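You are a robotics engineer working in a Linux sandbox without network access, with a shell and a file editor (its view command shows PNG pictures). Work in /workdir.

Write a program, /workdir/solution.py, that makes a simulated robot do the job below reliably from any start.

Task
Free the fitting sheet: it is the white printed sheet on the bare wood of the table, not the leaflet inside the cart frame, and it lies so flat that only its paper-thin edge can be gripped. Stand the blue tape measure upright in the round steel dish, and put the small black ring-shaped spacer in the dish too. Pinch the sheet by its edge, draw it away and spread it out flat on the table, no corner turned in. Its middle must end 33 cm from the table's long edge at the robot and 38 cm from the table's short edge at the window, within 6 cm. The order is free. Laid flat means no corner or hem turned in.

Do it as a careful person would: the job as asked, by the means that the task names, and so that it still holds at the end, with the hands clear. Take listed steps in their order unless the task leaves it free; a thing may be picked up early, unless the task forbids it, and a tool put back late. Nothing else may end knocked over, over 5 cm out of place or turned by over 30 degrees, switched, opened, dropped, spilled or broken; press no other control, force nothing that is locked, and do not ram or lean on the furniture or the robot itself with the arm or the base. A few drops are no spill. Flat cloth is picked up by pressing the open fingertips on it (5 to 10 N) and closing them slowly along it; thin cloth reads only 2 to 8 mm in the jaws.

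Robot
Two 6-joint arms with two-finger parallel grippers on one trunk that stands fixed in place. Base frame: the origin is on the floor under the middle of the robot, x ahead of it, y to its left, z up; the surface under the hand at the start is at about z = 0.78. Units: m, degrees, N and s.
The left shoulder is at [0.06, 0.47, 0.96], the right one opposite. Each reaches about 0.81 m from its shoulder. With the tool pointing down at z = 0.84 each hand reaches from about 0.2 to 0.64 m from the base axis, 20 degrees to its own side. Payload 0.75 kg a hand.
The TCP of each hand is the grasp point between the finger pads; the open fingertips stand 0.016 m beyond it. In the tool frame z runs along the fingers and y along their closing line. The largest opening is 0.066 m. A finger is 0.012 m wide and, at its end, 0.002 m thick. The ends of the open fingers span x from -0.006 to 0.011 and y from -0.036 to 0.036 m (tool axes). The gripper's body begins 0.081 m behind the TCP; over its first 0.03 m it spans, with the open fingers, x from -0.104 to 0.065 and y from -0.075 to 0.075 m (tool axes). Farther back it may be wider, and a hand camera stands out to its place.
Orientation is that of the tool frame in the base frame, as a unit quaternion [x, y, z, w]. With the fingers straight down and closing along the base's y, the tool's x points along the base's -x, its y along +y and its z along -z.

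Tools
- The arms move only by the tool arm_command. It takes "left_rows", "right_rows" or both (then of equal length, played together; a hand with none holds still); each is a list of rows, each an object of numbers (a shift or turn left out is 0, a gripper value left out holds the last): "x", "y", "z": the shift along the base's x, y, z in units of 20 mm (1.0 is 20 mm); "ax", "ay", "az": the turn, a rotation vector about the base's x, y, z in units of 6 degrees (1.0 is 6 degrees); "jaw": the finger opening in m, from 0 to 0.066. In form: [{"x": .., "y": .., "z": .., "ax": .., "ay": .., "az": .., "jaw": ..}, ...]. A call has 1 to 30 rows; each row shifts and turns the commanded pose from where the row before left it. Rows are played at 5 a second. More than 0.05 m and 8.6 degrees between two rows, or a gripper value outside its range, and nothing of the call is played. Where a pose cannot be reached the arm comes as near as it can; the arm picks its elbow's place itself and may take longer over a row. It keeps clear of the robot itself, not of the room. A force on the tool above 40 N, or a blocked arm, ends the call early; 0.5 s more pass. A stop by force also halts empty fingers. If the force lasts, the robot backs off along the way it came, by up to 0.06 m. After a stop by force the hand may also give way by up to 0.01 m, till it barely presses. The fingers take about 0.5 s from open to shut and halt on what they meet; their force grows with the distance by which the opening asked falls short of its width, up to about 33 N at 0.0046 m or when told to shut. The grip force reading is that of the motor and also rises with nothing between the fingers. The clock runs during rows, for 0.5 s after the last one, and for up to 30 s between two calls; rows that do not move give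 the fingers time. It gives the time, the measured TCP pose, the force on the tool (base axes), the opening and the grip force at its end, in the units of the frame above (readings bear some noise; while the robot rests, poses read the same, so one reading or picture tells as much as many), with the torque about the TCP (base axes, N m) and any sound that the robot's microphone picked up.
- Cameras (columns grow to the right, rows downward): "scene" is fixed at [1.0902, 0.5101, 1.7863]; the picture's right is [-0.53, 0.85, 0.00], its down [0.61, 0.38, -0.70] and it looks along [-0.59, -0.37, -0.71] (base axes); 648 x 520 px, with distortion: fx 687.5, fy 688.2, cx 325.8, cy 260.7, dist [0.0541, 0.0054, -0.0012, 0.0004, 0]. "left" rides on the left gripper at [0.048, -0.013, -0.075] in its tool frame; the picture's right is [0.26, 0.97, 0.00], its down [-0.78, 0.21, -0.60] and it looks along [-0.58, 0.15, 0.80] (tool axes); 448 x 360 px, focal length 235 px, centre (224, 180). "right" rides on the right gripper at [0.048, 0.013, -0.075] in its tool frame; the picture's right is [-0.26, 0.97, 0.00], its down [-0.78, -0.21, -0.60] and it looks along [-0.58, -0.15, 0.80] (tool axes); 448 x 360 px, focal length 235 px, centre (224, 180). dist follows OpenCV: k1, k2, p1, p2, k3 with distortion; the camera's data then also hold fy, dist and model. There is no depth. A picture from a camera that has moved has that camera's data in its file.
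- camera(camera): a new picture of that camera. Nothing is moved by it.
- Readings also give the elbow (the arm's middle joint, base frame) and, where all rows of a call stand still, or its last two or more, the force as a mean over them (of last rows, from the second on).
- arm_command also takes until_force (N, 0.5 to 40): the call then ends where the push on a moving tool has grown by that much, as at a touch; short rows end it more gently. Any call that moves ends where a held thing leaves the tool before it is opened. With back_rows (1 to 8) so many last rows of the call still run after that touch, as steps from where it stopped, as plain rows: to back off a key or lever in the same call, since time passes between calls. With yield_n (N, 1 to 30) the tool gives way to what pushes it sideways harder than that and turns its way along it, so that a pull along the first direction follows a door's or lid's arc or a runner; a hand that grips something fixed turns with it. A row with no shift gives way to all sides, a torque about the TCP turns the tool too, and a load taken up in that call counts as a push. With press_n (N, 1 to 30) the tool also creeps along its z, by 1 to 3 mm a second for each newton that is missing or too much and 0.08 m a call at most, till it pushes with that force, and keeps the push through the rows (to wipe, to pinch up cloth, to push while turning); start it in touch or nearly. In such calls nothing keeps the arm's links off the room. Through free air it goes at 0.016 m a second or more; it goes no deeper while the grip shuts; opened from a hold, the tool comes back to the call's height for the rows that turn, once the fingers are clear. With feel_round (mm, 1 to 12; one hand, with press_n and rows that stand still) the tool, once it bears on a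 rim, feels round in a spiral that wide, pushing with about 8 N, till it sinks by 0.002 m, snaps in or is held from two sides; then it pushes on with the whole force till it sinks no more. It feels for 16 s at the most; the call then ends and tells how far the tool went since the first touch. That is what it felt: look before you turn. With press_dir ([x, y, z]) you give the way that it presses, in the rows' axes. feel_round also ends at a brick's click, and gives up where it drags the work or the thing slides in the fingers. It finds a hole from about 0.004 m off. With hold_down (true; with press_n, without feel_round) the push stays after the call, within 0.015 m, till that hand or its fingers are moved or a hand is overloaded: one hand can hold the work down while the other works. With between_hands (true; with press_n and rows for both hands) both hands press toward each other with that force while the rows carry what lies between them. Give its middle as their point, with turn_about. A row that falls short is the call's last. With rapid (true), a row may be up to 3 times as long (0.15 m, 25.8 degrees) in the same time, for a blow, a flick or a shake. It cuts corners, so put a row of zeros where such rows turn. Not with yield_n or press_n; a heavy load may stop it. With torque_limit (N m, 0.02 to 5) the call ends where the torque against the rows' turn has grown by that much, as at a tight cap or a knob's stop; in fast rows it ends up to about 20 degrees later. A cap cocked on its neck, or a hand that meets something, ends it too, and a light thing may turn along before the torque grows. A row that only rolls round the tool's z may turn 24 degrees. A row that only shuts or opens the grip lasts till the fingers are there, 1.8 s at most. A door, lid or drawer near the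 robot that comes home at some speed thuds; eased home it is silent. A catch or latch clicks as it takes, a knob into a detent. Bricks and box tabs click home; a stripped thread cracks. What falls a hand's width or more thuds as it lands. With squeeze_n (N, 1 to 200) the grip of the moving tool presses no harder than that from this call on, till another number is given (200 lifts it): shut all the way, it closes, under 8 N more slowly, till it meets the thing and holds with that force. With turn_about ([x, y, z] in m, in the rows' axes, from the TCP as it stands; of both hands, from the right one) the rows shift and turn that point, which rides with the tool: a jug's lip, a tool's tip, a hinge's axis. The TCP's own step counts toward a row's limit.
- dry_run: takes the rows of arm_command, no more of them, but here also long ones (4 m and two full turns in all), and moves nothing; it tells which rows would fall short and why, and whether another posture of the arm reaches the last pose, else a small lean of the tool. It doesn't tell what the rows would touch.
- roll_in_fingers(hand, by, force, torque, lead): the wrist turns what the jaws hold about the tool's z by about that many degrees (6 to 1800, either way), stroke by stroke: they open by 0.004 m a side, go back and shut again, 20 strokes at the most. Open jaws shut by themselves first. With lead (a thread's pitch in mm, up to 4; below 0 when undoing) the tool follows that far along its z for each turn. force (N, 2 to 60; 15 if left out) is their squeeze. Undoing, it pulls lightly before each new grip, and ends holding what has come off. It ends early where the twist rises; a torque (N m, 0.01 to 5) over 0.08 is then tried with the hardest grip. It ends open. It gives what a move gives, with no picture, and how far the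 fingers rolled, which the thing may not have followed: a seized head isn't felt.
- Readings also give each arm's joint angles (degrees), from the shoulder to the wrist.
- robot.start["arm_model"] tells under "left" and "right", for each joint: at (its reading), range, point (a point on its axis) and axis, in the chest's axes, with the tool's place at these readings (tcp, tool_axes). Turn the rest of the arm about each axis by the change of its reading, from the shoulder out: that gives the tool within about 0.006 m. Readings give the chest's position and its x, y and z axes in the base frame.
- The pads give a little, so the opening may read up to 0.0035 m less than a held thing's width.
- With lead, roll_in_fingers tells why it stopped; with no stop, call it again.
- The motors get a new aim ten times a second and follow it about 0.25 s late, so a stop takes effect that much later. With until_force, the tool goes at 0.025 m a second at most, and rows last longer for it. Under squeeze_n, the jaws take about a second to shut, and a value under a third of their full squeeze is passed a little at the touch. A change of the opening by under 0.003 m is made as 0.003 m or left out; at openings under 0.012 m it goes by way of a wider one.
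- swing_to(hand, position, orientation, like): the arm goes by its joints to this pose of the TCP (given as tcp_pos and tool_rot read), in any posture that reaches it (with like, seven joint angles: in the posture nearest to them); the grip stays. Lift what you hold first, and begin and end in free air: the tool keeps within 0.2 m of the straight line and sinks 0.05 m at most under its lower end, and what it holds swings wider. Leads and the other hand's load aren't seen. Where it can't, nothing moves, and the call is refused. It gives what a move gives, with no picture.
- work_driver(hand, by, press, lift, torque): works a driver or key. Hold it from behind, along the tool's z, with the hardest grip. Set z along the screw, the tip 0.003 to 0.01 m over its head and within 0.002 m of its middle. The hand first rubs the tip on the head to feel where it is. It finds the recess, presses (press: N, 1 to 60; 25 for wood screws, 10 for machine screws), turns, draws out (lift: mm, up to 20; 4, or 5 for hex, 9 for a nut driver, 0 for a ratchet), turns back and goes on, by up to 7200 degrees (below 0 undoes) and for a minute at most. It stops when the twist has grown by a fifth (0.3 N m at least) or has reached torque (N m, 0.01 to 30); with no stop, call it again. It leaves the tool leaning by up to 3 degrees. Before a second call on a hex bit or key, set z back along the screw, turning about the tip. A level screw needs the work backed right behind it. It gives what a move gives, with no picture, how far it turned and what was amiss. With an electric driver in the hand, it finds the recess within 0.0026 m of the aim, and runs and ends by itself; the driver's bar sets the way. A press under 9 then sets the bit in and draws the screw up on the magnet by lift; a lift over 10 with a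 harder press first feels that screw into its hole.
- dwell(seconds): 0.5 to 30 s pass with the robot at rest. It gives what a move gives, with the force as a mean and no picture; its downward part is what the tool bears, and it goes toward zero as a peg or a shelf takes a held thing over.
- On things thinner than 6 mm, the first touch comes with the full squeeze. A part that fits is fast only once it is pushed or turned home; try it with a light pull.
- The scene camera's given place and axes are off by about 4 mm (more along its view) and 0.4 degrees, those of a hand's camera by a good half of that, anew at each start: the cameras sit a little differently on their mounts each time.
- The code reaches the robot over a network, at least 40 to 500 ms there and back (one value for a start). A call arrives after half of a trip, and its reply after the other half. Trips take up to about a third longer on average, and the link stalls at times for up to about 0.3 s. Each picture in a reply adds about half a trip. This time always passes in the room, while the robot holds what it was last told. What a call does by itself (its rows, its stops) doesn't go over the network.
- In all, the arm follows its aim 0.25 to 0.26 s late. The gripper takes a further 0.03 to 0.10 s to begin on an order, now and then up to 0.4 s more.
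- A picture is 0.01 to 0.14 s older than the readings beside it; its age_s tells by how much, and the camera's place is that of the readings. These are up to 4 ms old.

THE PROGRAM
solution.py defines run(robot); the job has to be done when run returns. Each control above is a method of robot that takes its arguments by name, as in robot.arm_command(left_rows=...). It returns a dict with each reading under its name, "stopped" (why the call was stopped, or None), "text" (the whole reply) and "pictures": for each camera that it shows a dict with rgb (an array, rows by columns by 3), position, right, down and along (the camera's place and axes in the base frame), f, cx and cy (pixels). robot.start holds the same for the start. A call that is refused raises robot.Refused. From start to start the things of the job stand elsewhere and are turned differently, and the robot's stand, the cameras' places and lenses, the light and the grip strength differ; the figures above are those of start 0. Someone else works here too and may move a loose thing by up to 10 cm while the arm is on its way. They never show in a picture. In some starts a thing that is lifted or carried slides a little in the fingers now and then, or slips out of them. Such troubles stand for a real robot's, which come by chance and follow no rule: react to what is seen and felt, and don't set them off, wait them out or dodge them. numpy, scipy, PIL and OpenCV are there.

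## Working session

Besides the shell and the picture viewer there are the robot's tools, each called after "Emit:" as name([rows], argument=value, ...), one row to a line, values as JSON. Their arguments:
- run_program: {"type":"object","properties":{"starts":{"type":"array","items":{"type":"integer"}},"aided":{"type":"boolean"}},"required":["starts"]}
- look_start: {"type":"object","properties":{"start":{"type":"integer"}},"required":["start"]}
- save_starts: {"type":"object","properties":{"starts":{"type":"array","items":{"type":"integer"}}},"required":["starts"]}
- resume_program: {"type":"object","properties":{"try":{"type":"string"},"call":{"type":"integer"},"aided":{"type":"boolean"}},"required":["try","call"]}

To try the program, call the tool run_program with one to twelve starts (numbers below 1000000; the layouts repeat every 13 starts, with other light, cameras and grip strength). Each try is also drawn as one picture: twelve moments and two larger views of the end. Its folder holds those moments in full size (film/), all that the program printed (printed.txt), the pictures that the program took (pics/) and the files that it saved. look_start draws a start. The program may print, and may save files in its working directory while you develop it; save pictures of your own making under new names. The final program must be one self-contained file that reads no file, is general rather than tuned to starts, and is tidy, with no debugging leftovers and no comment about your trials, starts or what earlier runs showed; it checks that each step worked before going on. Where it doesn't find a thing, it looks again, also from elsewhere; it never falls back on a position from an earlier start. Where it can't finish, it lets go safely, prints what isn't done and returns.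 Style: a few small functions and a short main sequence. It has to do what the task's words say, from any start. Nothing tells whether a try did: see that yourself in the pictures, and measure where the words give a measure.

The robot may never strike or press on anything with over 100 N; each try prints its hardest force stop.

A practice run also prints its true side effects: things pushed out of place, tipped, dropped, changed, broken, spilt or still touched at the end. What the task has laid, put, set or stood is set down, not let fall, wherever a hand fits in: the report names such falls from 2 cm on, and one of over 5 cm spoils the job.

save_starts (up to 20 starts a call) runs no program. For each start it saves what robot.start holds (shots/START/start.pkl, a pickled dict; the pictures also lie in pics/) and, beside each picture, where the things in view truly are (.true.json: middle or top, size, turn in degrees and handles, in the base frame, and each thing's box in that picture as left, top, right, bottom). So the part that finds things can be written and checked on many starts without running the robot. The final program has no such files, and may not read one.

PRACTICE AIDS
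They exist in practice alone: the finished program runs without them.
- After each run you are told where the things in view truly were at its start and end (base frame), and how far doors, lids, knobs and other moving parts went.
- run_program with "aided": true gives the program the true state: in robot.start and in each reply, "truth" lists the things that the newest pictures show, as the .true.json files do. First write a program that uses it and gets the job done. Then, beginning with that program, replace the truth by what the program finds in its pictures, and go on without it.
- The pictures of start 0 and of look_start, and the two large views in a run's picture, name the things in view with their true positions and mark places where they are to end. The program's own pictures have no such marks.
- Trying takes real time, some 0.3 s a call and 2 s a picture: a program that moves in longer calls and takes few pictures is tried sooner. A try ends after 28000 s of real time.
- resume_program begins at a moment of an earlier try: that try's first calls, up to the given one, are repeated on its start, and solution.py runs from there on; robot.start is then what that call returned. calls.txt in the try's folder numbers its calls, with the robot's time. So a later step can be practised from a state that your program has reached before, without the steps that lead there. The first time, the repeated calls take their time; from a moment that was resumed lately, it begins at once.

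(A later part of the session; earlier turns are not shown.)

```bash
cd /workdir; python3 - <<'E'
import pickle,numpy as np
from PIL import Image
d=pickle.load(open('shots/0/start.pkl','rb'))
for k,v in d.items():
    if k=='pictures':
        for c,p in v.items(): print(c,{a:(b if a!='rgb' else b.shape) for a,b in p.items()})
    else: print(k,v)
import os
os.makedirs('view',exist_ok=True)
for name,ss in (('a',range(0,6)),('b',range(6,12)),('c',range(12,18))):
    W=Image.new('RGB',(648*3,520*2))
    for i,s in enumerate(ss):
        d=pickle.load(open(f'shots/{s}/start.pkl','rb'))
        W.paste(Image.fromarray(d['pictures']['scene']['rgb']),(648*(i%3),520*(i//3)))
    W.save(f'view/scenes_{name}.png')
E
```

```text
stopped None
text time: 0.0
left_tcp_pos: [0.262, 0.1248, 1.0886]
left_tool_rot: [0.002, 1.0, 0.005, -0.003]
left_contact_force: [0.1, 1.2, -0.7]
left_wrist_torque: [0.02, 0.03, -0.03]
left_grip_width: 0.0661
left_grasp_force: 0.0
left_joint angles: [59.6, 8.9, 0.0, 73.2, 0.1, 98.6, 59.4]
left_elbow: [0.113, 0.3789, 1.247]
right_tcp_pos: [0.3344, -0.1167, 1.0409]
right_tool_rot: [-0.001, 1.0, -0.005, -0.004]
right_contact_force: [-0.5, -0.4, -0.4]
right_wrist_torque: [-0.01, -0.02, 0.03]
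right_grip_width: 0.0661
right_grasp_force: 0.0
right_joint angles: [52.2, 18.2, 0.0, 69.0, 0.0, 93.6, 52.0]
right_elbow: [0.1521, -0.351, 1.2261]
chest position: [0.0001, -0.0, 0.9599]
chest axes: [[1.0, 0.0, 0.0], [0.0, 1.0, 0.0], [0.0, 0.0, 1.0]]
time 0.0
left_tcp_pos [0.262, 0.1248, 1.0886]
left_tool_rot [0.002, 1.0, 0.005, -0.003]
left_contact_force [0.1, 1.2, -0.7]
left_wrist_torque [0.02, 0.03, -0.03]
left_grip_width 0.0661
left_grasp_force 0.0
left_joint angles [59.6, 8.9, 0.0, 73.2, 0.1, 98.6, 59.4]
left_elbow [0.113, 0.3789, 1.247]
right_tcp_pos [0.3344, -0.1167, 1.0409]
right_tool_rot [-0.001, 1.0, -0.005, -0.004]
right_contact_force [-0.5, -0.4, -0.4]
right_wrist_torque [-0.01, -0.02, 0.03]
right_grip_width 0.0661
right_grasp_force 0.0
right_joint angles [52.2, 18.2, 0.0, 69.0, 0.0, 93.6, 52.0]
right_elbow [0.1521, -0.351, 1.2261]
chest position [0.0001, -0.0, 0.9599]
chest axes [[1.0, 0.0, 0.0], [0.0, 1.0, 0.0], [0.0, 0.0, 1.0]]
scene {'position': array([1.0902, 0.5101, 1.7863]), 'right': array([-0.5304,  0.8478,  0.    ]), 'down': array([ 0.606 ,  0.3791, -0.6993]), 'along': array([-0.5929, -0.3709, -0.7148]), 'f': 687.5, 'cx': 325.8, 'cy': 260.7, 'fy': 688.2, 'dist': array([ 0.0541,  0.0054, -0.0012,  0.0004,  0.    ]), 'model': 'radial', 'age_s': 0.135, 'rgb': (520, 648, 3)}
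right {'position': array([ 0.2866, -0.1038,  1.1161]), 'right': array([ 0.253 ,  0.9674, -0.0143]), 'down': array([ 0.7814, -0.1957,  0.5925]), 'along': array([ 0.5704, -0.1611, -0.8055]), 'f': 235.2, 'cx': 224.0, 'cy': 180.0, 'age_s': 0.138, 'rgb': (360, 448, 3)}
left {'position': array([0.2143, 0.1112, 1.1636]), 'right': array([-0.2543,  0.967 ,  0.0104]), 'down': array([0.78  , 0.1988, 0.5933]), 'along': array([ 0.5718,  0.1591, -0.8049]), 'f': 235.2, 'cx': 224.0, 'cy': 180.0, 'age_s': 0.108, 'rgb': (360, 448, 3)}
arm_model {'left': {'at': [59.64, 8.9, 0.0, 73.2, 0.07, 98.63, 59.42], 'range': [[-175.0, 175.0], [-104.0, 70.0], [0.0, 0.0], [2.0, 178.0], [-175.0, 175.0], [-105.0, 126.0], [-175.0, 175.0]], 'point': [[0.06, 0.47, -0.048], [0.06, 0.47, 0.0], [0.06, 0.47, 0.0], [0.1132, 0.3792, 0.2872], [0.2133, 0.2083, 0.3147], [0.2634, 0.1228, 0.3284], [0.2626, 0.1239, 0.2237]], 'axis': [[0.0, 0.0, -1.0], [0.8628, 0.5055, 0.0], [0.0, 0.0, 0.0], [0.8628, 0.5055, 0.0], [-0.5007, 0.8546, -0.1375], [0.8629, 0.5053, -0.0012], [0.0074, -0.0104, 0.9999]], 'slides': [False, False, False, False, False, False, False], 'tcp': [0.262, 0.1249, 0.1287], 'tool_axes': [[-1.0, 0.0031, 0.0067], [0.0032, 0.9999, 0.0103], [-0.0066, 0.0104, -0.9999]]}, 'right': {'at': [52.16, 18.22, 0.0, 69.02, 0.03, 93.58, 52.04], 'range': [[-175.0, 175.0], [-104.0, 70.0], [0.0, 0.0], [2.0, 178.0], [-175.0, 175.0], [-105.0, 126.0], [-175.0, 175.0]], 'point': [[0.06, -0.47, -0.0481], [0.06, -0.47, 0.0], [0.06, -0.47, 0.0], [0.1522, -0.3513, 0.2663], [0.2748, -0.1935, 0.276], [0.3361, -0.1146, 0.2808], [0.3351, -0.1158, 0.176]], 'axis': [[0.0, 0.0, 1.0], [-0.7897, 0.6134, 0.0], [0.0, 0.0, 0.0], [-0.7897, 0.6134, 0.0], [0.6127, 0.7888, 0.0481], [-0.7898, 0.6134, 0.0005], [-0.0092, -0.0111, -0.9999]], 'slides': [False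, False, False, False, False, False, False], 'tcp': [0.3343, -0.1168, 0.081], 'tool_axes': [[-1.0, -0.0013, 0.0084], [-0.0014, 0.9999, -0.0111], [-0.0084, -0.0111, -0.9999]]}}
```

View /workdir/view/scenes_a.png

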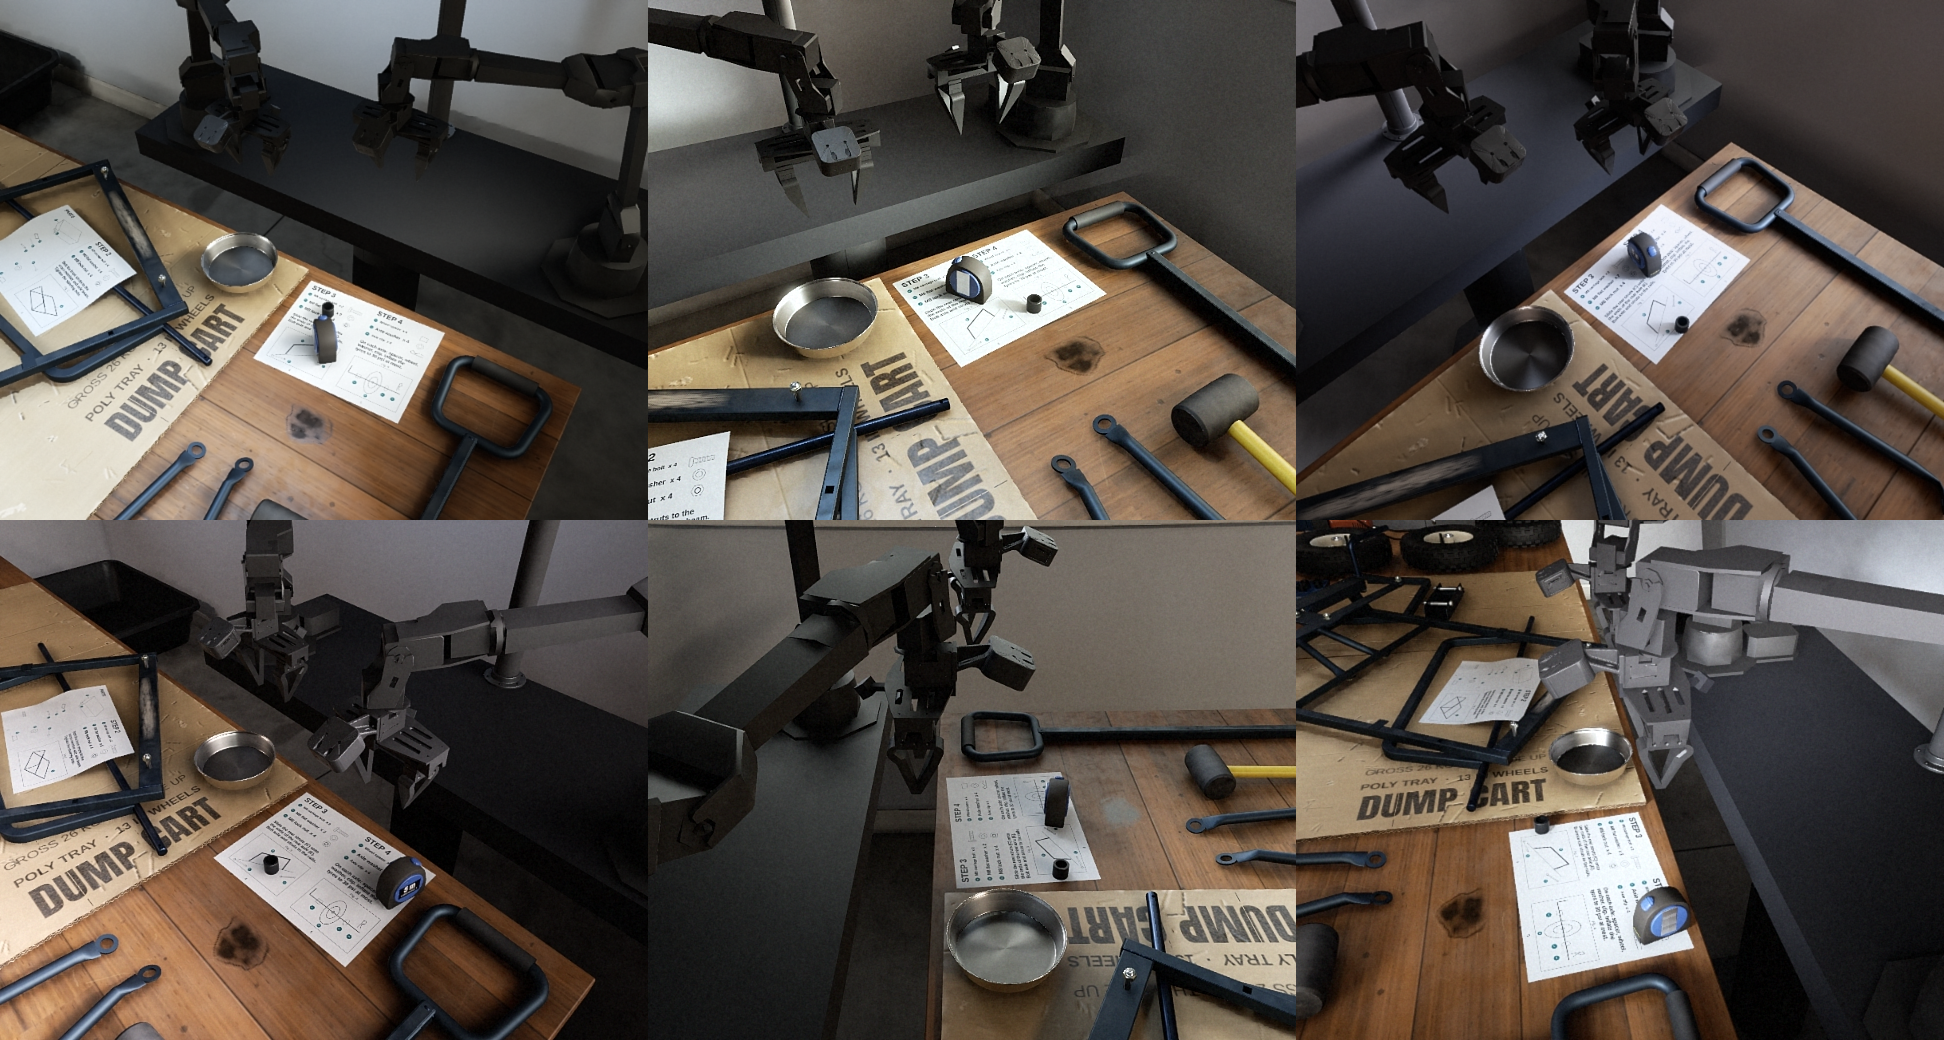

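View /workdir/view/scenes_b.png

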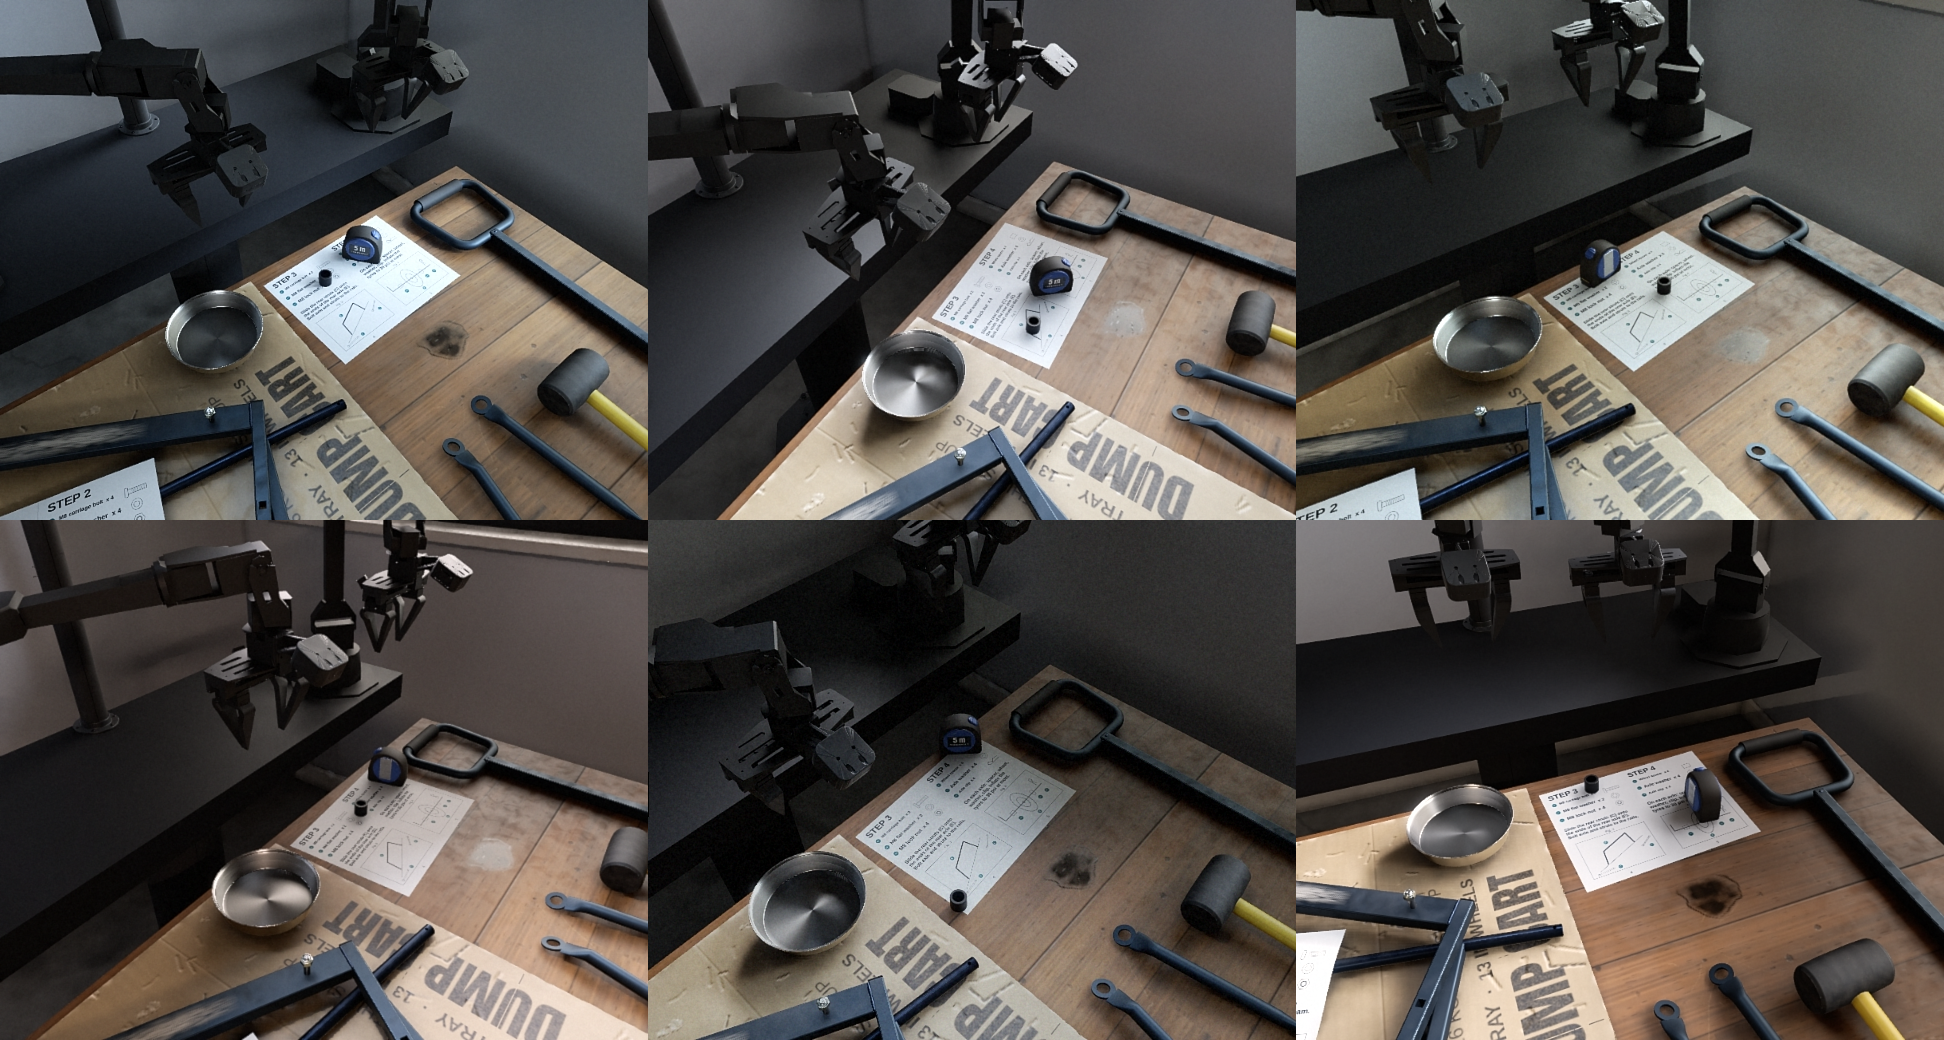

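```bash
cd /workdir; mkdir -p dev; cat > dev/util.py <<'E'
import pickle, json, numpy as np, cv2
from PIL import Image
def load(s): return pickle.load(open(f'/workdir/shots/{s}/start.pkl','rb'))
def truth(s):
    seen={}
    for c in ['scene','left','right']:
        for t in json.load(open(f'/workdir/shots/{s}/pics/000_{c}.true.json'))['things']:
            seen.setdefault(t['name'],t)
    return seen
def project(p,P):
    R=np.array([p['right'],p['down'],p['along']])
    q=(np.asarray(P,float)-p['position'])@R.T
    x=q[...,0]/q[...,2];y=q[...,1]/q[...,2]
    if 'dist' in p:
        k1,k2,p1,p2,k3=p['dist'];r=x*x+y*y;g=1+k1*r+k2*r*r+k3*r**3
        x,y=x*g+2*p1*x*y+p2*(r+2*x*x),y*g+p1*(r+2*y*y)+2*p2*x*y
    return np.stack([p['f']*x+p['cx'],p.get('fy',p['f'])*y+p['cy']],-1)
def top(p,z=.78,x0=.2,x1=.95,y0=-.35,y1=.65,res=.001):
    X,Y=np.meshgrid(np.arange(x1,x0,-res),np.arange(y1,y0,-res),indexing='ij')
    uv=project(p,np.stack([X,Y,np.full_like(X,z)],-1)).astype(np.float32)
    return cv2.remap(p['rgb'],uv[...,0],uv[...,1],cv2.INTER_CUBIC)
E
cd dev; python3 - <<'E'
from util import *
ims=[]
for s in (0,12):
    d=load(s); im=top(d['pictures']['scene']).copy()
    for x in np.arange(.2,.95,.1):
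        cv2.line(im,(0,int((.95-x)*1000)),(999,int((.95-x)*1000)),(0,255,0),1); cv2.putText(im,'%.1f'%x,(2,int((.95-x)*1000)-2),0,.5,(0,255,0))
    for y in np.arange(-.3,.65,.1):
        cv2.line(im,(int((.65-y)*1000),0),(int((.65-y)*1000),749),(0,255,0),1); cv2.putText(im,'%.1f'%y,(int((.65-y)*1000)+2,12),0,.5,(0,255,0))
    ims.append(im)
Image.fromarray(np.hstack(ims)).save('../view/top.png')
E
```

```text
(no output)
```

View /workdir/view/top.png

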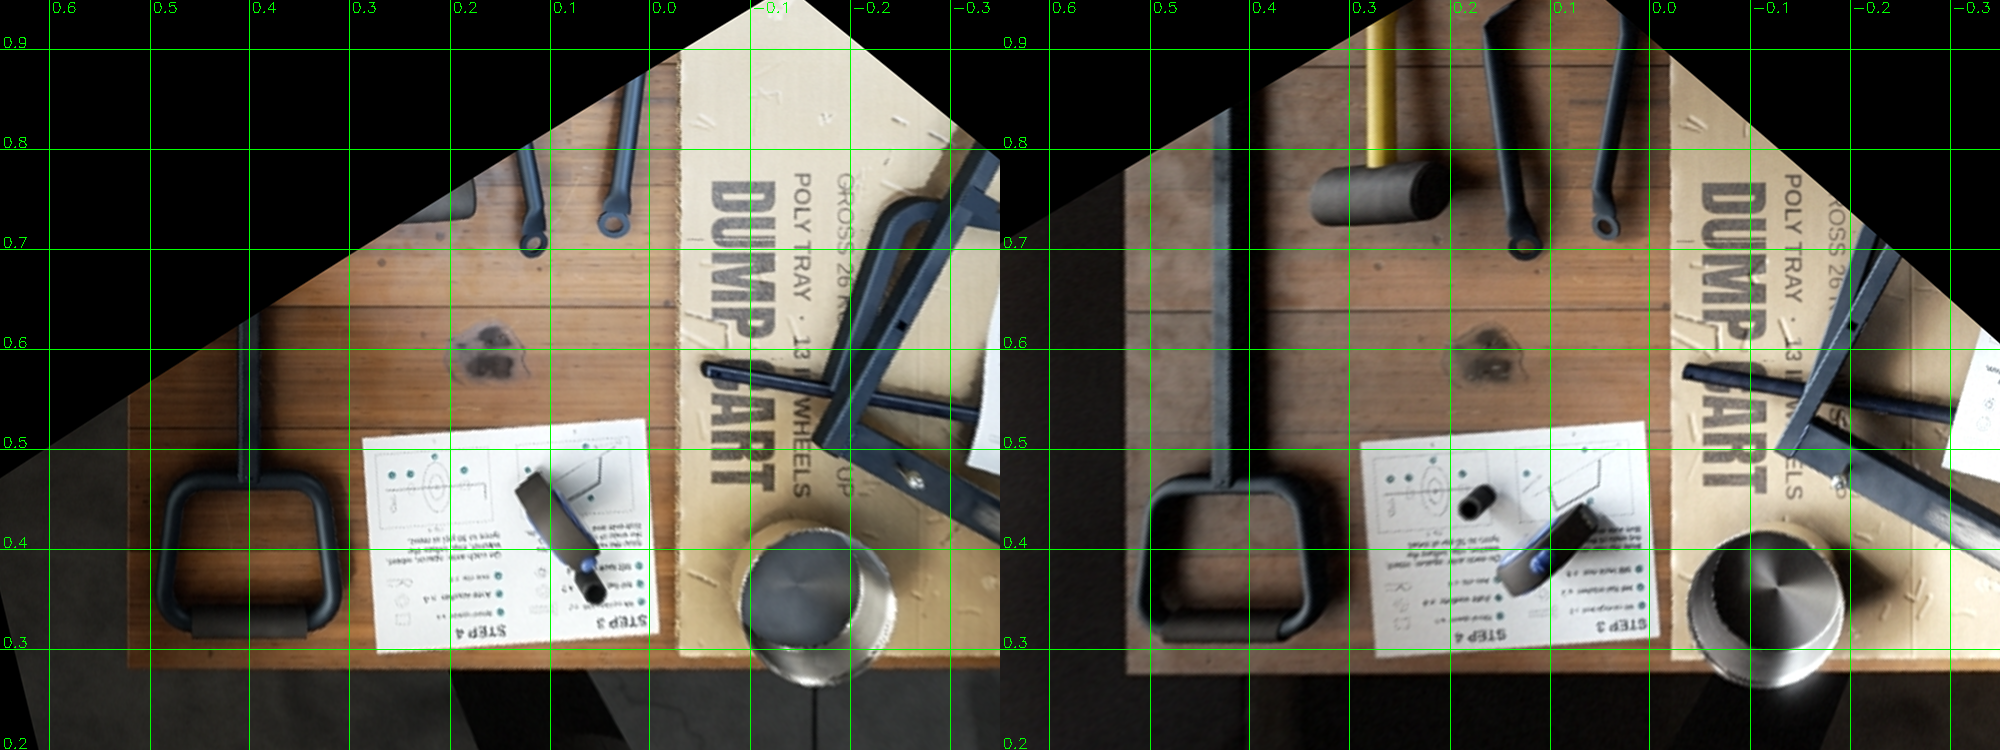

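```bash
cd /workdir; cat > solution.py <<'E'
import numpy as np, pickle, os, sys
from scipy.spatial.transform import Rotation as Rot
DOWN=Rot.from_quat([0,1,0,0])
def pose(yaw,tilt=0):
    return Rot.from_euler('z',yaw,degrees=True)*Rot.from_euler('y',-tilt,degrees=True)*DOWN
def run(robot):
    print(os.getcwd(), os.listdir('.'), [a for a in dir(robot) if not a.startswith('_')])
    st=robot.start
    cmd={h:(np.array(st[h+'_tcp_pos']),Rot.from_quat(st[h+'_tool_rot'])) for h in('left','right')}
    log=[]
    def go(h,p,R,jaw=None,v=.03,**k):
        p0,R0=cmd[h]; d=np.array(p)-p0; w=(R*R0.inv()).as_rotvec(degrees=True)
        n=int(max(1,np.ceil(np.linalg.norm(d)/v),np.ceil(np.linalg.norm(w)/7)))
        row=dict(zip(('x','y','z','ax','ay','az'),[float(a) for a in (*(d/n/.02),*(w/n/6))]))
        if jaw is not None: row['jaw']=jaw
        r=robot.arm_command(**{h+'_rows':[row]*n},**k)
        cmd[h]=(np.array(p,float),R)
        e=np.array(r[h+'_tcp_pos'])-p; ew=(Rot.from_quat(r[h+'_tool_rot'])*R.inv()).as_rotvec(degrees=True)
        print(h,'t',r['time'],'err mm',np.round(e*1000,1),'deg',np.round(ew,1),'F',r[h+'_contact_force'],r['stopped'],list(r['pictures']),r[h+'_joint angles'])
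        return r
    r=go('right',[.33,-.25,1.05],pose(0))
    print(r['text'])
    for p,R in (([.36,.14,1.0],pose(0)),([.36,.14,.92],pose(0)),([.40,.14,.92],pose(-45)),([.40,.14,.92],pose(-90)),([.40,.14,.92],pose(-135)),([.40,.14,.92],pose(0)),([.40,.14,.92],pose(45)),([.40,.14,.92],pose(0,20)),([.45,.2,.95],pose(-30,-20))):
        go('left',p,R)
        r=robot.camera(camera='left'); log.append(r)
    print(r['text'])
    log.append(robot.camera(camera='scene'))
    print(robot.dry_run(left_rows=[dict(x=-3,y=-17,z=-2)])['text'])
    pickle.dump(log,open('log.pkl','wb'))
E
```

```text
(no output)
```

Emit:
run_program(starts=[0], aided=true)

```text
start 0: the program ran to its end; ended at 24 s after 21 calls; force stops 0; side effects: none; picture: runs/002_start0/film.png
truly, at the start (base frame, m): tape measure middle [0.447, 0.099, 0.814], turned -138.0 degrees; parts dish top [0.38, -0.14, 0.802], turned 90.0 degrees; wheel spacer middle [0.373, 0.06, 0.791], turned -141.0 degrees; wheel fitting sheet middle [0.415, 0.135, 0.78], its own corners [[0.533, 0.001, 0.78], [0.513, 0.284, 0.78], [0.297, 0.269, 0.78], [0.317, -0.014, 0.78]], 100% lying open; assembly table right end top [0.61, 0.14, 0.78], turned 90.0 degrees; steel parts dish middle [0.38, -0.14, 0.809], turned 90.0 degrees; lock nut middle [0.512, -0.218, 0.849], turned 90.0 degrees
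truly, at the end (base frame, m): tape measure middle [0.447, 0.099, 0.814], turned -138.0 degrees; parts dish top [0.38, -0.14, 0.802], turned 90.0 degrees; wheel spacer middle [0.373, 0.06, 0.791], turned -141.0 degrees; wheel fitting sheet middle [0.415, 0.135, 0.78], its own corners [[0.533, 0.001, 0.78], [0.513, 0.284, 0.78], [0.297, 0.269, 0.78], [0.317, -0.014, 0.78]], 100% lying open; assembly table right end top [0.61, 0.14, 0.78], turned 90.0 degrees; lock nut middle [0.512, -0.218, 0.849], turned 90.0 degrees; steel parts dish middle [0.38, -0.14, 0.809], turned 90.0 degrees; tow handle middle [0.763, 0.4, 0.793], turned 90.0 degrees; lock nut middle [0.333, -0.542, 0.849], turned 90.0 degrees; rubber mallet middle [0.9, 0.245, 0.809], turned -177.0 degrees; instruction leaflet middle [0.566, -0.468, 0.797], its own corners [[0.63, -0.634, 0.79], [0.707, -0.361, 0.788], [0.501, -0.303, 0.806], [0.424, -0.576, 0.801]], 100% lying open; left rear strut middle [0.824, 0.119, 0.785], turned 123.0 degrees; rear axle assembly middle [0.618, -0.472, 0.798], turned 80.0 degrees
/workdir/runs/002_start0 ['.link', 'solution.py', 'printed.txt', 'pics'] ['Refused', 'start']
right t 1.6 err mm [0.3 3.8 0. ] deg [-0.5  0.7  0. ] F [12.5, 10.6, 7.0] None [] [39.6, -1.0, 0.0, 93.2, 0.1, 88.7, 39.5]
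time: 1.6
left_tcp_pos: [0.262, 0.1248, 1.0886]
left_tool_rot: [0.002, 1.0, 0.005, -0.003]
left_contact_force: [-1.0, 0.4, -1.0]
left_wrist_torque: [-0.09, -0.02, -0.01]
left_grip_width: 0.0661
left_grasp_force: 0.0
left_joint angles: [59.6, 8.9, 0.0, 73.2, 0.1, 98.6, 59.4]
left_elbow: [0.113, 0.3789, 1.247]
right_tcp_pos: [0.3303, -0.2462, 1.05]
right_tool_rot: [0.0, 1.0, -0.004, -0.006]
right_contact_force: [12.5, 10.6, 7.0]
right_wrist_torque: [-0.34, 0.28, 0.01]
right_grip_width: 0.0661
right_grasp_force: 0.0
right_joint angles: [39.6, -1.0, 0.0, 93.2, 0.1, 88.7, 39.5]
right_elbow: [0.102, -0.4361, 1.2612]
right joints allow a turn about the tool's z of: [130.0, -210.0]
chest position: [0.0001, -0.0, 0.9599]
chest axes: [[1.0, 0.0, 0.0], [0.0, 1.0, 0.0], [0.0, 0.0, 1.0]]
left t 3.2 err mm [-2.6  1.3  4.8] deg [0. 0. 0.] F [-4.4, 4.4, 1.9] None [] [47.9, 16.9, 0.0, 77.9, 0.0, 85.2, 47.9]
left t 4.7 err mm [-2.3  0.8  6.1] deg [-0.3 -0.3  0. ] F [1.8, -2.5, 6.3] None [] [47.8, 19.9, 0.0, 88.8, 0.1, 70.9, 47.7]
left t 6.9 err mm [-3.4  2.8  2.4] deg [-0.4  0.8  0.4] F [-13.7, 12.3, -3.2] None [] [43.8, 25.4, 0.0, 80.7, 0.9, 74.3, -1.1]
left t 9.2 err mm [-3.3  2.4  0.8] deg [-0.   1.8  0.3] F [-13.6, 11.4, -3.6] None [] [43.7, 26.2, 0.0, 79.8, 1.1, 75.3, -46.2]
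left t 11.4 err mm [-2.1  3.7  1. ] deg [0.7 1.8 0.8] F [-10.2, 10.5, -1.6] None [] [43.7, 26.5, 0.0, 79.2, 0.6, 76.1, -90.7]
left t 16.2 err mm [-1.8  2.3 -6.4] deg [ 0.2  0.9 -0.2] F [0.5, 0.9, -2.3] None [] [43.9, 26.5, 0.0, 80.6, 0.6, 73.7, 43.4]
left t 18.5 err mm [-1.3  2.3 -6.4] deg [ 0.8  0.2 -0.2] F [2.8, -1.9, -3.2] None [] [44.2, 26.5, 0.0, 80.7, -0.4, 73.5, 89.1]
left t 20.9 err mm [ -0.9   2.9 -11.1] deg [0.6 1.5 0.3] F [11.7, -13.1, -0.2] None [] [50.2, 19.5, 0.0, 95.0, -17.9, 55.3, 59.3]
left t 23.4 err mm [-3.   1.4 -0.2] deg [-0.4  0.5  0.3] F [-19.9, 13.7, -5.3] None [] [33.9, 40.4, 0.0, 52.1, 2.1, 107.7, 4.4]
taken
left hand would fall short: row 1 (row 1: joint 5 at its end (1 is at the shoulder); short by 0.258 m and 0.0 degrees; no clear posture reaches the last pose from here)
```

```bash
cd /workdir; ls runs/002_start0 runs/002_start0/pics runs/002_start0/film; cat runs/002_start0/calls.txt | head -5; cd dev; python3 - <<'E'
from util import *
log=pickle.load(open('../runs/002_start0/log.pkl','rb'))
C=np.array([[0.297, 0.269, 0.78], [0.317, -0.014, 0.78], [0.533, 0.001, 0.78], [0.513, 0.284, 0.78]])
ims=[]
print(log[0].keys(), log[0]['truth'][0])
for r in log[:9]:
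    p=r['pictures']['left']; im=p['rgb'].copy()
    cv2.polylines(im,[np.int32(project(p,C)*16)],True,(255,0,0),1,cv2.LINE_AA,4)
    ims.append(im)
Image.fromarray(np.vstack([np.hstack(ims[i:i+3]) for i in (0,3,6)])).save('../view/a.png')
E
```

```text
runs/002_start0:
calls.txt
film
film.png
log.pkl
pics
printed.txt
solution.py

runs/002_start0/film:
00_0s.png
01_0s.png
02_7s.png
03_7s.png
04_16s.png
05_16s.png
06_23s.png
07_23s.png
08_24s.png
09_24s.png
10_24s.png
11_24s.png

runs/002_start0/pics:
000_left.json
000_left.png
000_right.json
000_right.png
000_scene.json
000_scene.png
003_left.json
003_left.png
005_left.json
005_left.png
008_left.json
008_left.png
010_left.json
010_left.png
012_left.json
012_left.png
015_left.json
015_left.png
017_left.json
017_left.png
019_left.json
019_left.png
022_left.json
022_left.png
023_scene.json
023_scene.png
1 1.6 s arm_command
2 3.2 s arm_command
3 3.4 s camera
4 4.7 s arm_command
5 4.8 s camera
dict_keys(['stopped', 'text', 'taken', 'truth', 'pictures']) {'name': 'tape measure', 'centre': [0.447, 0.099, 0.814], 'size': [0.072, 0.032, 0.067], 'yaw': -138.0, 'tilt': 1, 'foot_top_z': [0.78, 0.847]}
```

View /workdir/view/a.png

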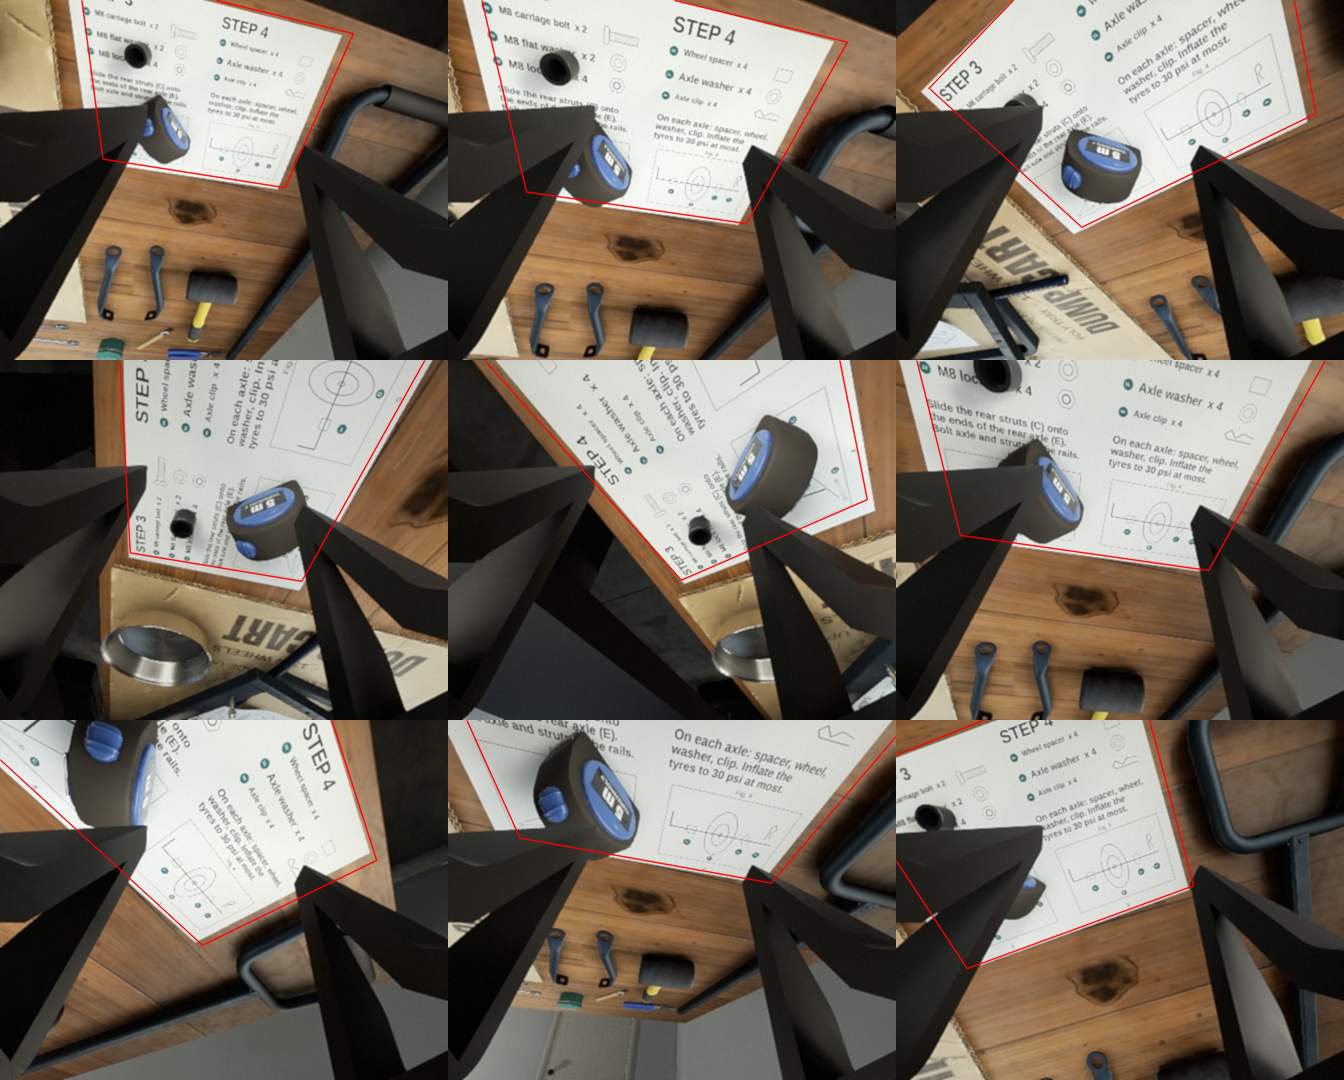

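```bash
cd /workdir; cat > dev/base.py <<'E'
import numpy as np, pickle, os, sys
from scipy.spatial.transform import Rotation as Rot
DOWN=Rot.from_quat([0,1,0,0])
SH={'left':np.array([.06,.47,.96]),'right':np.array([.06,-.47,.96])}
def att(yaw,tilt=0,roll=0):
    return Rot.from_euler('ZYX',[yaw,-tilt,roll],degrees=True)*DOWN
def radial(h,p): return np.degrees(np.arctan2(p[1]-SH[h][1],p[0]-SH[h][0]))
def wrap(a,m=360): return (a+m/2)%m-m/2
class Bot:
    def __init__(s,robot):
        s.r=robot; s.st=dict(robot.start); s.log=[]
        if 'left_tcp_pos' not in s.st: s.st.update(robot.dwell(seconds=.5))
    def pos(s,h): return np.array(s.st[h+'_tcp_pos'])
    def rot(s,h): return Rot.from_quat(s.st[h+'_tool_rot'])
    def rows(s,h,rows,tag='',**k):
        r=s.r.arm_command(**{h+'_rows':rows},**k); s.st.update(r)
        e=(s.rot(h)*DOWN.inv()).as_euler('ZYX',degrees=True)*[1,-1,1]
        if tag is not None: print(f"{tag} {h[0]} t={r['time']} p={r[h+'_tcp_pos']} a={np.round(e,1)} F={r[h+'_contact_force']} w={r[h+'_grip_width']} g={r[h+'_grasp_force']}",r['stopped'] or '', r.get('sound',''))
        return r
    def step(s,h,d,w=(0,0,0),v=.03,jaw=None,tag='',n=None,**k):
        d=np.array(d,float);w=np.array(w,float)
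        n=n or int(min(30,max(1,np.ceil(np.linalg.norm(d)/v),np.ceil(np.linalg.norm(w)/7))))
        row=dict(zip(('x','y','z','ax','ay','az'),[float(a) for a in (*(d/n/.02),*(w/n/6))]))
        if jaw is not None: row['jaw']=jaw
        return s.rows(h,[row]*n,tag=tag,**k)
    def go(s,h,p,R=None,v=.03,jaw=None,fix=1,tag='go',**k):
        R=R or s.rot(h)
        for i in range(fix+1):
            d=np.array(p)-s.pos(h); w=(R*s.rot(h).inv()).as_rotvec(degrees=True)
            if i and np.linalg.norm(d)<.002 and np.linalg.norm(w)<1: break
            r=s.step(h,d,w,v,jaw,tag=tag if i==fix else None,**k)
        return r
    def jaw(s,h,w,**k): return s.rows(h,[dict(jaw=w)],tag='jaw',**k)
    def look(s,c):
        r=s.r.camera(camera=c); s.st.update(r); s.log.append((c,r['pictures'][c],r.get('truth'),{k:v for k,v in s.st.items() if k.startswith(('left','right'))})); return r['pictures'][c]
    def true(s,name):
        return next((t for t in s.st['truth'] if t['name']==name),None)
    def save(s): pickle.dump(s.log,open('log.pkl','wb'))
E
cat > solution.py <<'E'
import sys; sys.path.insert(0,'/workdir/dev')
from base import *
def run(robot):
    b=Bot(robot)
    try: main(b)
    finally: b.save()
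def xyz(p,z): return np.array([p[0],p[1],z])
def pick(b,h,p,z,R):
    b.go(h,xyz(p,.92),R,jaw=.066); b.look(h)
    b.go(h,xyz(p,z+.05),R); b.look(h)
    b.go(h,xyz(p,z),R,v=.015); b.look(h)
    b.jaw(h,0); b.look(h)
def put(b,h,p,z,R,hi):
    b.go(h,xyz(b.pos(h),hi),v=.015,fix=0)
    b.go(h,xyz(p,hi),R,v=.02); b.look(h)
    b.go(h,xyz(p,z+.01),R,v=.015)
    for i in range(5): b.step(h,[0,0,-.004],tag='down')
    b.look(h)
    b.jaw(h,b.st[h+'_grip_width']+.02)
    b.go(h,xyz(b.pos(h),.93),v=.02,fix=0); b.look(h)
def main(b):
    t=b.true('tape measure'); s=b.true('wheel spacer'); d=np.array(b.true('steel parts dish')['centre'][:2])
    b.go('right',[.33,-.33,1.0],att(20),fix=0)
    relay=np.array([.37,.03])
    y=radial('left',t['centre']); yaw=y+wrap(t['yaw']-y,180)
    relay=np.array([.44,.05])
    pick(b,'left',t['centre'],.825,att(yaw))
    put(b,'left',(.36,.13) if 0 else (.43,.02),.825,att(-40+90),.86)
    b.go('left',[.33,.30,1.0],att(-20),fix=0)
    b.look('scene'); t=b.true('tape measure'); print(t)
    y=radial('right',t['centre']); yaw=y+wrap(t['yaw']-y,180)
    pick(b,'right',t['centre'],.825,att(yaw,15))
    u=np.array([np.cos(np.radians(45)),np.sin(np.radians(45))])
    put(b,'right',d+.018*u,.836,att(-45,15),.89)
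    b.look('scene'); print(b.true('tape measure')); s=b.true('wheel spacer');print(s)
    R=att(radial('right',s['centre']),15)
    pick(b,'right',s['centre'],.80,R)
    b.go('right',xyz(b.pos('right'),.89)); b.go('right',[.30,-.1,.89],fix=0)
    put(b,'right',d-.032*u,.811,att(45,15),.89)
    b.go('right',[.30,-.33,1.0],att(20),fix=0)
    b.look('scene'); print(b.true('tape measure'),b.true('wheel spacer'))
    b.step('left',[0,0,0])
E
```

```text
(no output)
```

Emit:
run_program(starts=[0], aided=true)

```text
start 0: the program ran to its end; ended at 89 s after 87 calls; force stops 0; side effects: tape measure was dropped, not set down; tape measure was let fall 5 cm into its place; picture: runs/003_start0/film.png
truly, at the start (base frame, m): tape measure middle [0.447, 0.099, 0.814], turned -138.0 degrees; parts dish top [0.38, -0.14, 0.802], turned 90.0 degrees; wheel spacer middle [0.373, 0.06, 0.791], turned -141.0 degrees; wheel fitting sheet middle [0.415, 0.135, 0.78], its own corners [[0.533, 0.001, 0.78], [0.513, 0.284, 0.78], [0.297, 0.269, 0.78], [0.317, -0.014, 0.78]], 100% lying open; assembly table right end top [0.61, 0.14, 0.78], turned 90.0 degrees; steel parts dish middle [0.38, -0.14, 0.809], turned 90.0 degrees; lock nut middle [0.512, -0.218, 0.849], turned 90.0 degrees
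truly, at the end (base frame, m): tape measure middle [0.41, -0.042, 0.822], turned -173.0 degrees; parts dish top [0.38, -0.14, 0.802], turned 90.0 degrees; wheel spacer middle [0.363, -0.157, 0.813], turned -161.0 degrees; wheel fitting sheet middle [0.428, 0.124, 0.78], its own corners [[0.547, -0.009, 0.78], [0.524, 0.274, 0.78], [0.309, 0.257, 0.78], [0.331, -0.026, 0.78]], 100% lying open; assembly table right end top [0.61, 0.14, 0.78], turned 90.0 degrees; lock nut middle [0.333, -0.542, 0.849], turned 90.0 degrees; lock nut middle [0.512, -0.218, 0.849], turned 90.0 degrees; steel parts dish middle [0.38, -0.14, 0.809], turned 90.0 degrees; instruction leaflet middle [0.566, -0.468, 0.797], its own corners [[0.63, -0.634, 0.79], [0.707, -0.361, 0.788], [0.501, -0.303, 0.806], [0.424, -0.576, 0.801]], 100% lying open; tow handle middle [0.763, 0.4, 0.793], turned 90.0 degrees; rear axle assembly middle [0.618, -0.472, 0.798], turned 80.0 degrees
9, -0.1283, 0.8236] a=[-45.4  14.6   0.6] F=[-3.6, -4.2, 0.5] w=0.02 g=0.0  
go r t=55.6 p=[0.3916, -0.1311, 0.9086] a=[-44.6  15.3  -2.1] F=[-1.8, -1.8, -9.4] w=0.02 g=0.1  
{'name': 'tape measure', 'centre': [0.41, -0.042, 0.822], 'size': [0.072, 0.032, 0.067], 'yaw': -173.0, 'tilt': 1, 'foot_top_z': [0.788, 0.855]}
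{'name': 'wheel spacer', 'centre': [0.372, 0.059, 0.791], 'size': [0.024, 0.024, 0.022], 'yaw': -141.0, 'tilt': 0, 'foot_top_z': [0.78, 0.802]}
go r t=60.5 p=[0.3712, 0.0592, 0.8987] a=[59.7 12.7  0.2] F=[20.2, 33.4, 2.4] w=0.0658 g=0.1  
go r t=62.8 p=[0.3713, 0.0578, 0.8549] a=[59.5 15.6 -0.3] F=[-6.3, -11.0, -4.3] w=0.0658 g=0.1  
go r t=65.5 p=[0.3721, 0.059, 0.7987] a=[59.3 15.4  0.1] F=[0.2, -0.5, 3.6] w=0.0658 g=0.1  
jaw r t=67.0 p=[0.3719, 0.0584, 0.7978] a=[59.4 15.3  0.1] F=[-1.7, -1.1, 3.9] w=0.0215 g=33.0  
go r t=69.7 p=[0.3721, 0.0596, 0.8899] a=[59.2 14.9  0.1] F=[-2.8, -5.4, -9.0] w=0.0215 g=33.2  
go r t=71.6 p=[0.3033, -0.0953, 0.9123] a=[59.  16.3  0.1] F=[9.3, 13.5, -1.4] w=0.0215 g=32.9  
go r t=72.6 p=[0.3032, -0.096, 0.9036] a=[59.  18.4  0. ] F=[1.5, 4.3, 6.3] w=0.0215 g=33.0  
go r t=75.1 p=[0.3578, -0.1635, 0.8889] a=[45.1 14.9  0. ] F=[3.2, 2.8, 3.0] w=0.0215 g=33.0  
go r t=77.8 p=[0.3565, -0.1639, 0.8213] a=[44.8 14.7  0. ] F=[-0.5, -3.0, 8.7] w=0.0215 g=33.0  
down r t=78.6 p=[0.3573, -0.1629, 0.8212] a=[44.8 15.   0. ] F=[-3.7, -6.4, 13.0] w=0.0215 g=32.9  
down r t=79.4 p=[0.3585, -0.1615, 0.821] a=[44.9 15.5 -0.1] F=[-5.7, -7.7, 18.7] w=0.0215 g=33.0  
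down r t=80.2 p=[0.3603, -0.1597, 0.8208] a=[44.8 16.2  0. ] F=[-3.1, -6.1, 22.3] w=0.0215 g=32.2  
down r t=81.1 p=[0.3613, -0.1583, 0.8208] a=[44.8 16.7 -0. ] F=[-5.4, -7.3, 26.0] w=0.0215 g=32.6  
down r t=81.9 p=[0.3626, -0.157, 0.8204] a=[44.8 17.3  0.1] F=[-5.6, -6.7, 30.3] w=0.0215 g=32.4  
jaw r t=84.0 p=[0.3621, -0.156, 0.8205] a=[44.8 17.3  0.4] F=[-2.1, -0.1, -1.7] w=0.0415 g=0.1  
go r t=85.8 p=[0.3526, -0.1656, 0.891] a=[44.8 15.8  0.2] F=[-1.1, -2.0, -9.3] w=0.0415 g=0.2  
go r t=88.1 p=[0.3022, -0.3236, 1.0077] a=[20.6  0.9 -0.3] F=[-0.5, 0.6, -10.1] w=0.0415 g=0.1  
{'name': 'tape measure', 'centre': [0.41, -0.042, 0.822], 'size': [0.072, 0.032, 0.067], 'yaw': -173.0, 'tilt': 1, 'foot_top_z': [0.788, 0.855]} {'name': 'wheel spacer', 'centre': [0.363, -0.157, 0.813], 'size': [0.024, 0.024, 0.022], 'yaw': -161.0, 'tilt': 0, 'foot_top_z': [0.802, 0.824]}
 l t=89.1 p=[0.3301, 0.2984, 1.0015] a=[-19.9  -1.5  -0.6] F=[0.7, 0.5, -1.0] w=0.0516 g=0.0
```

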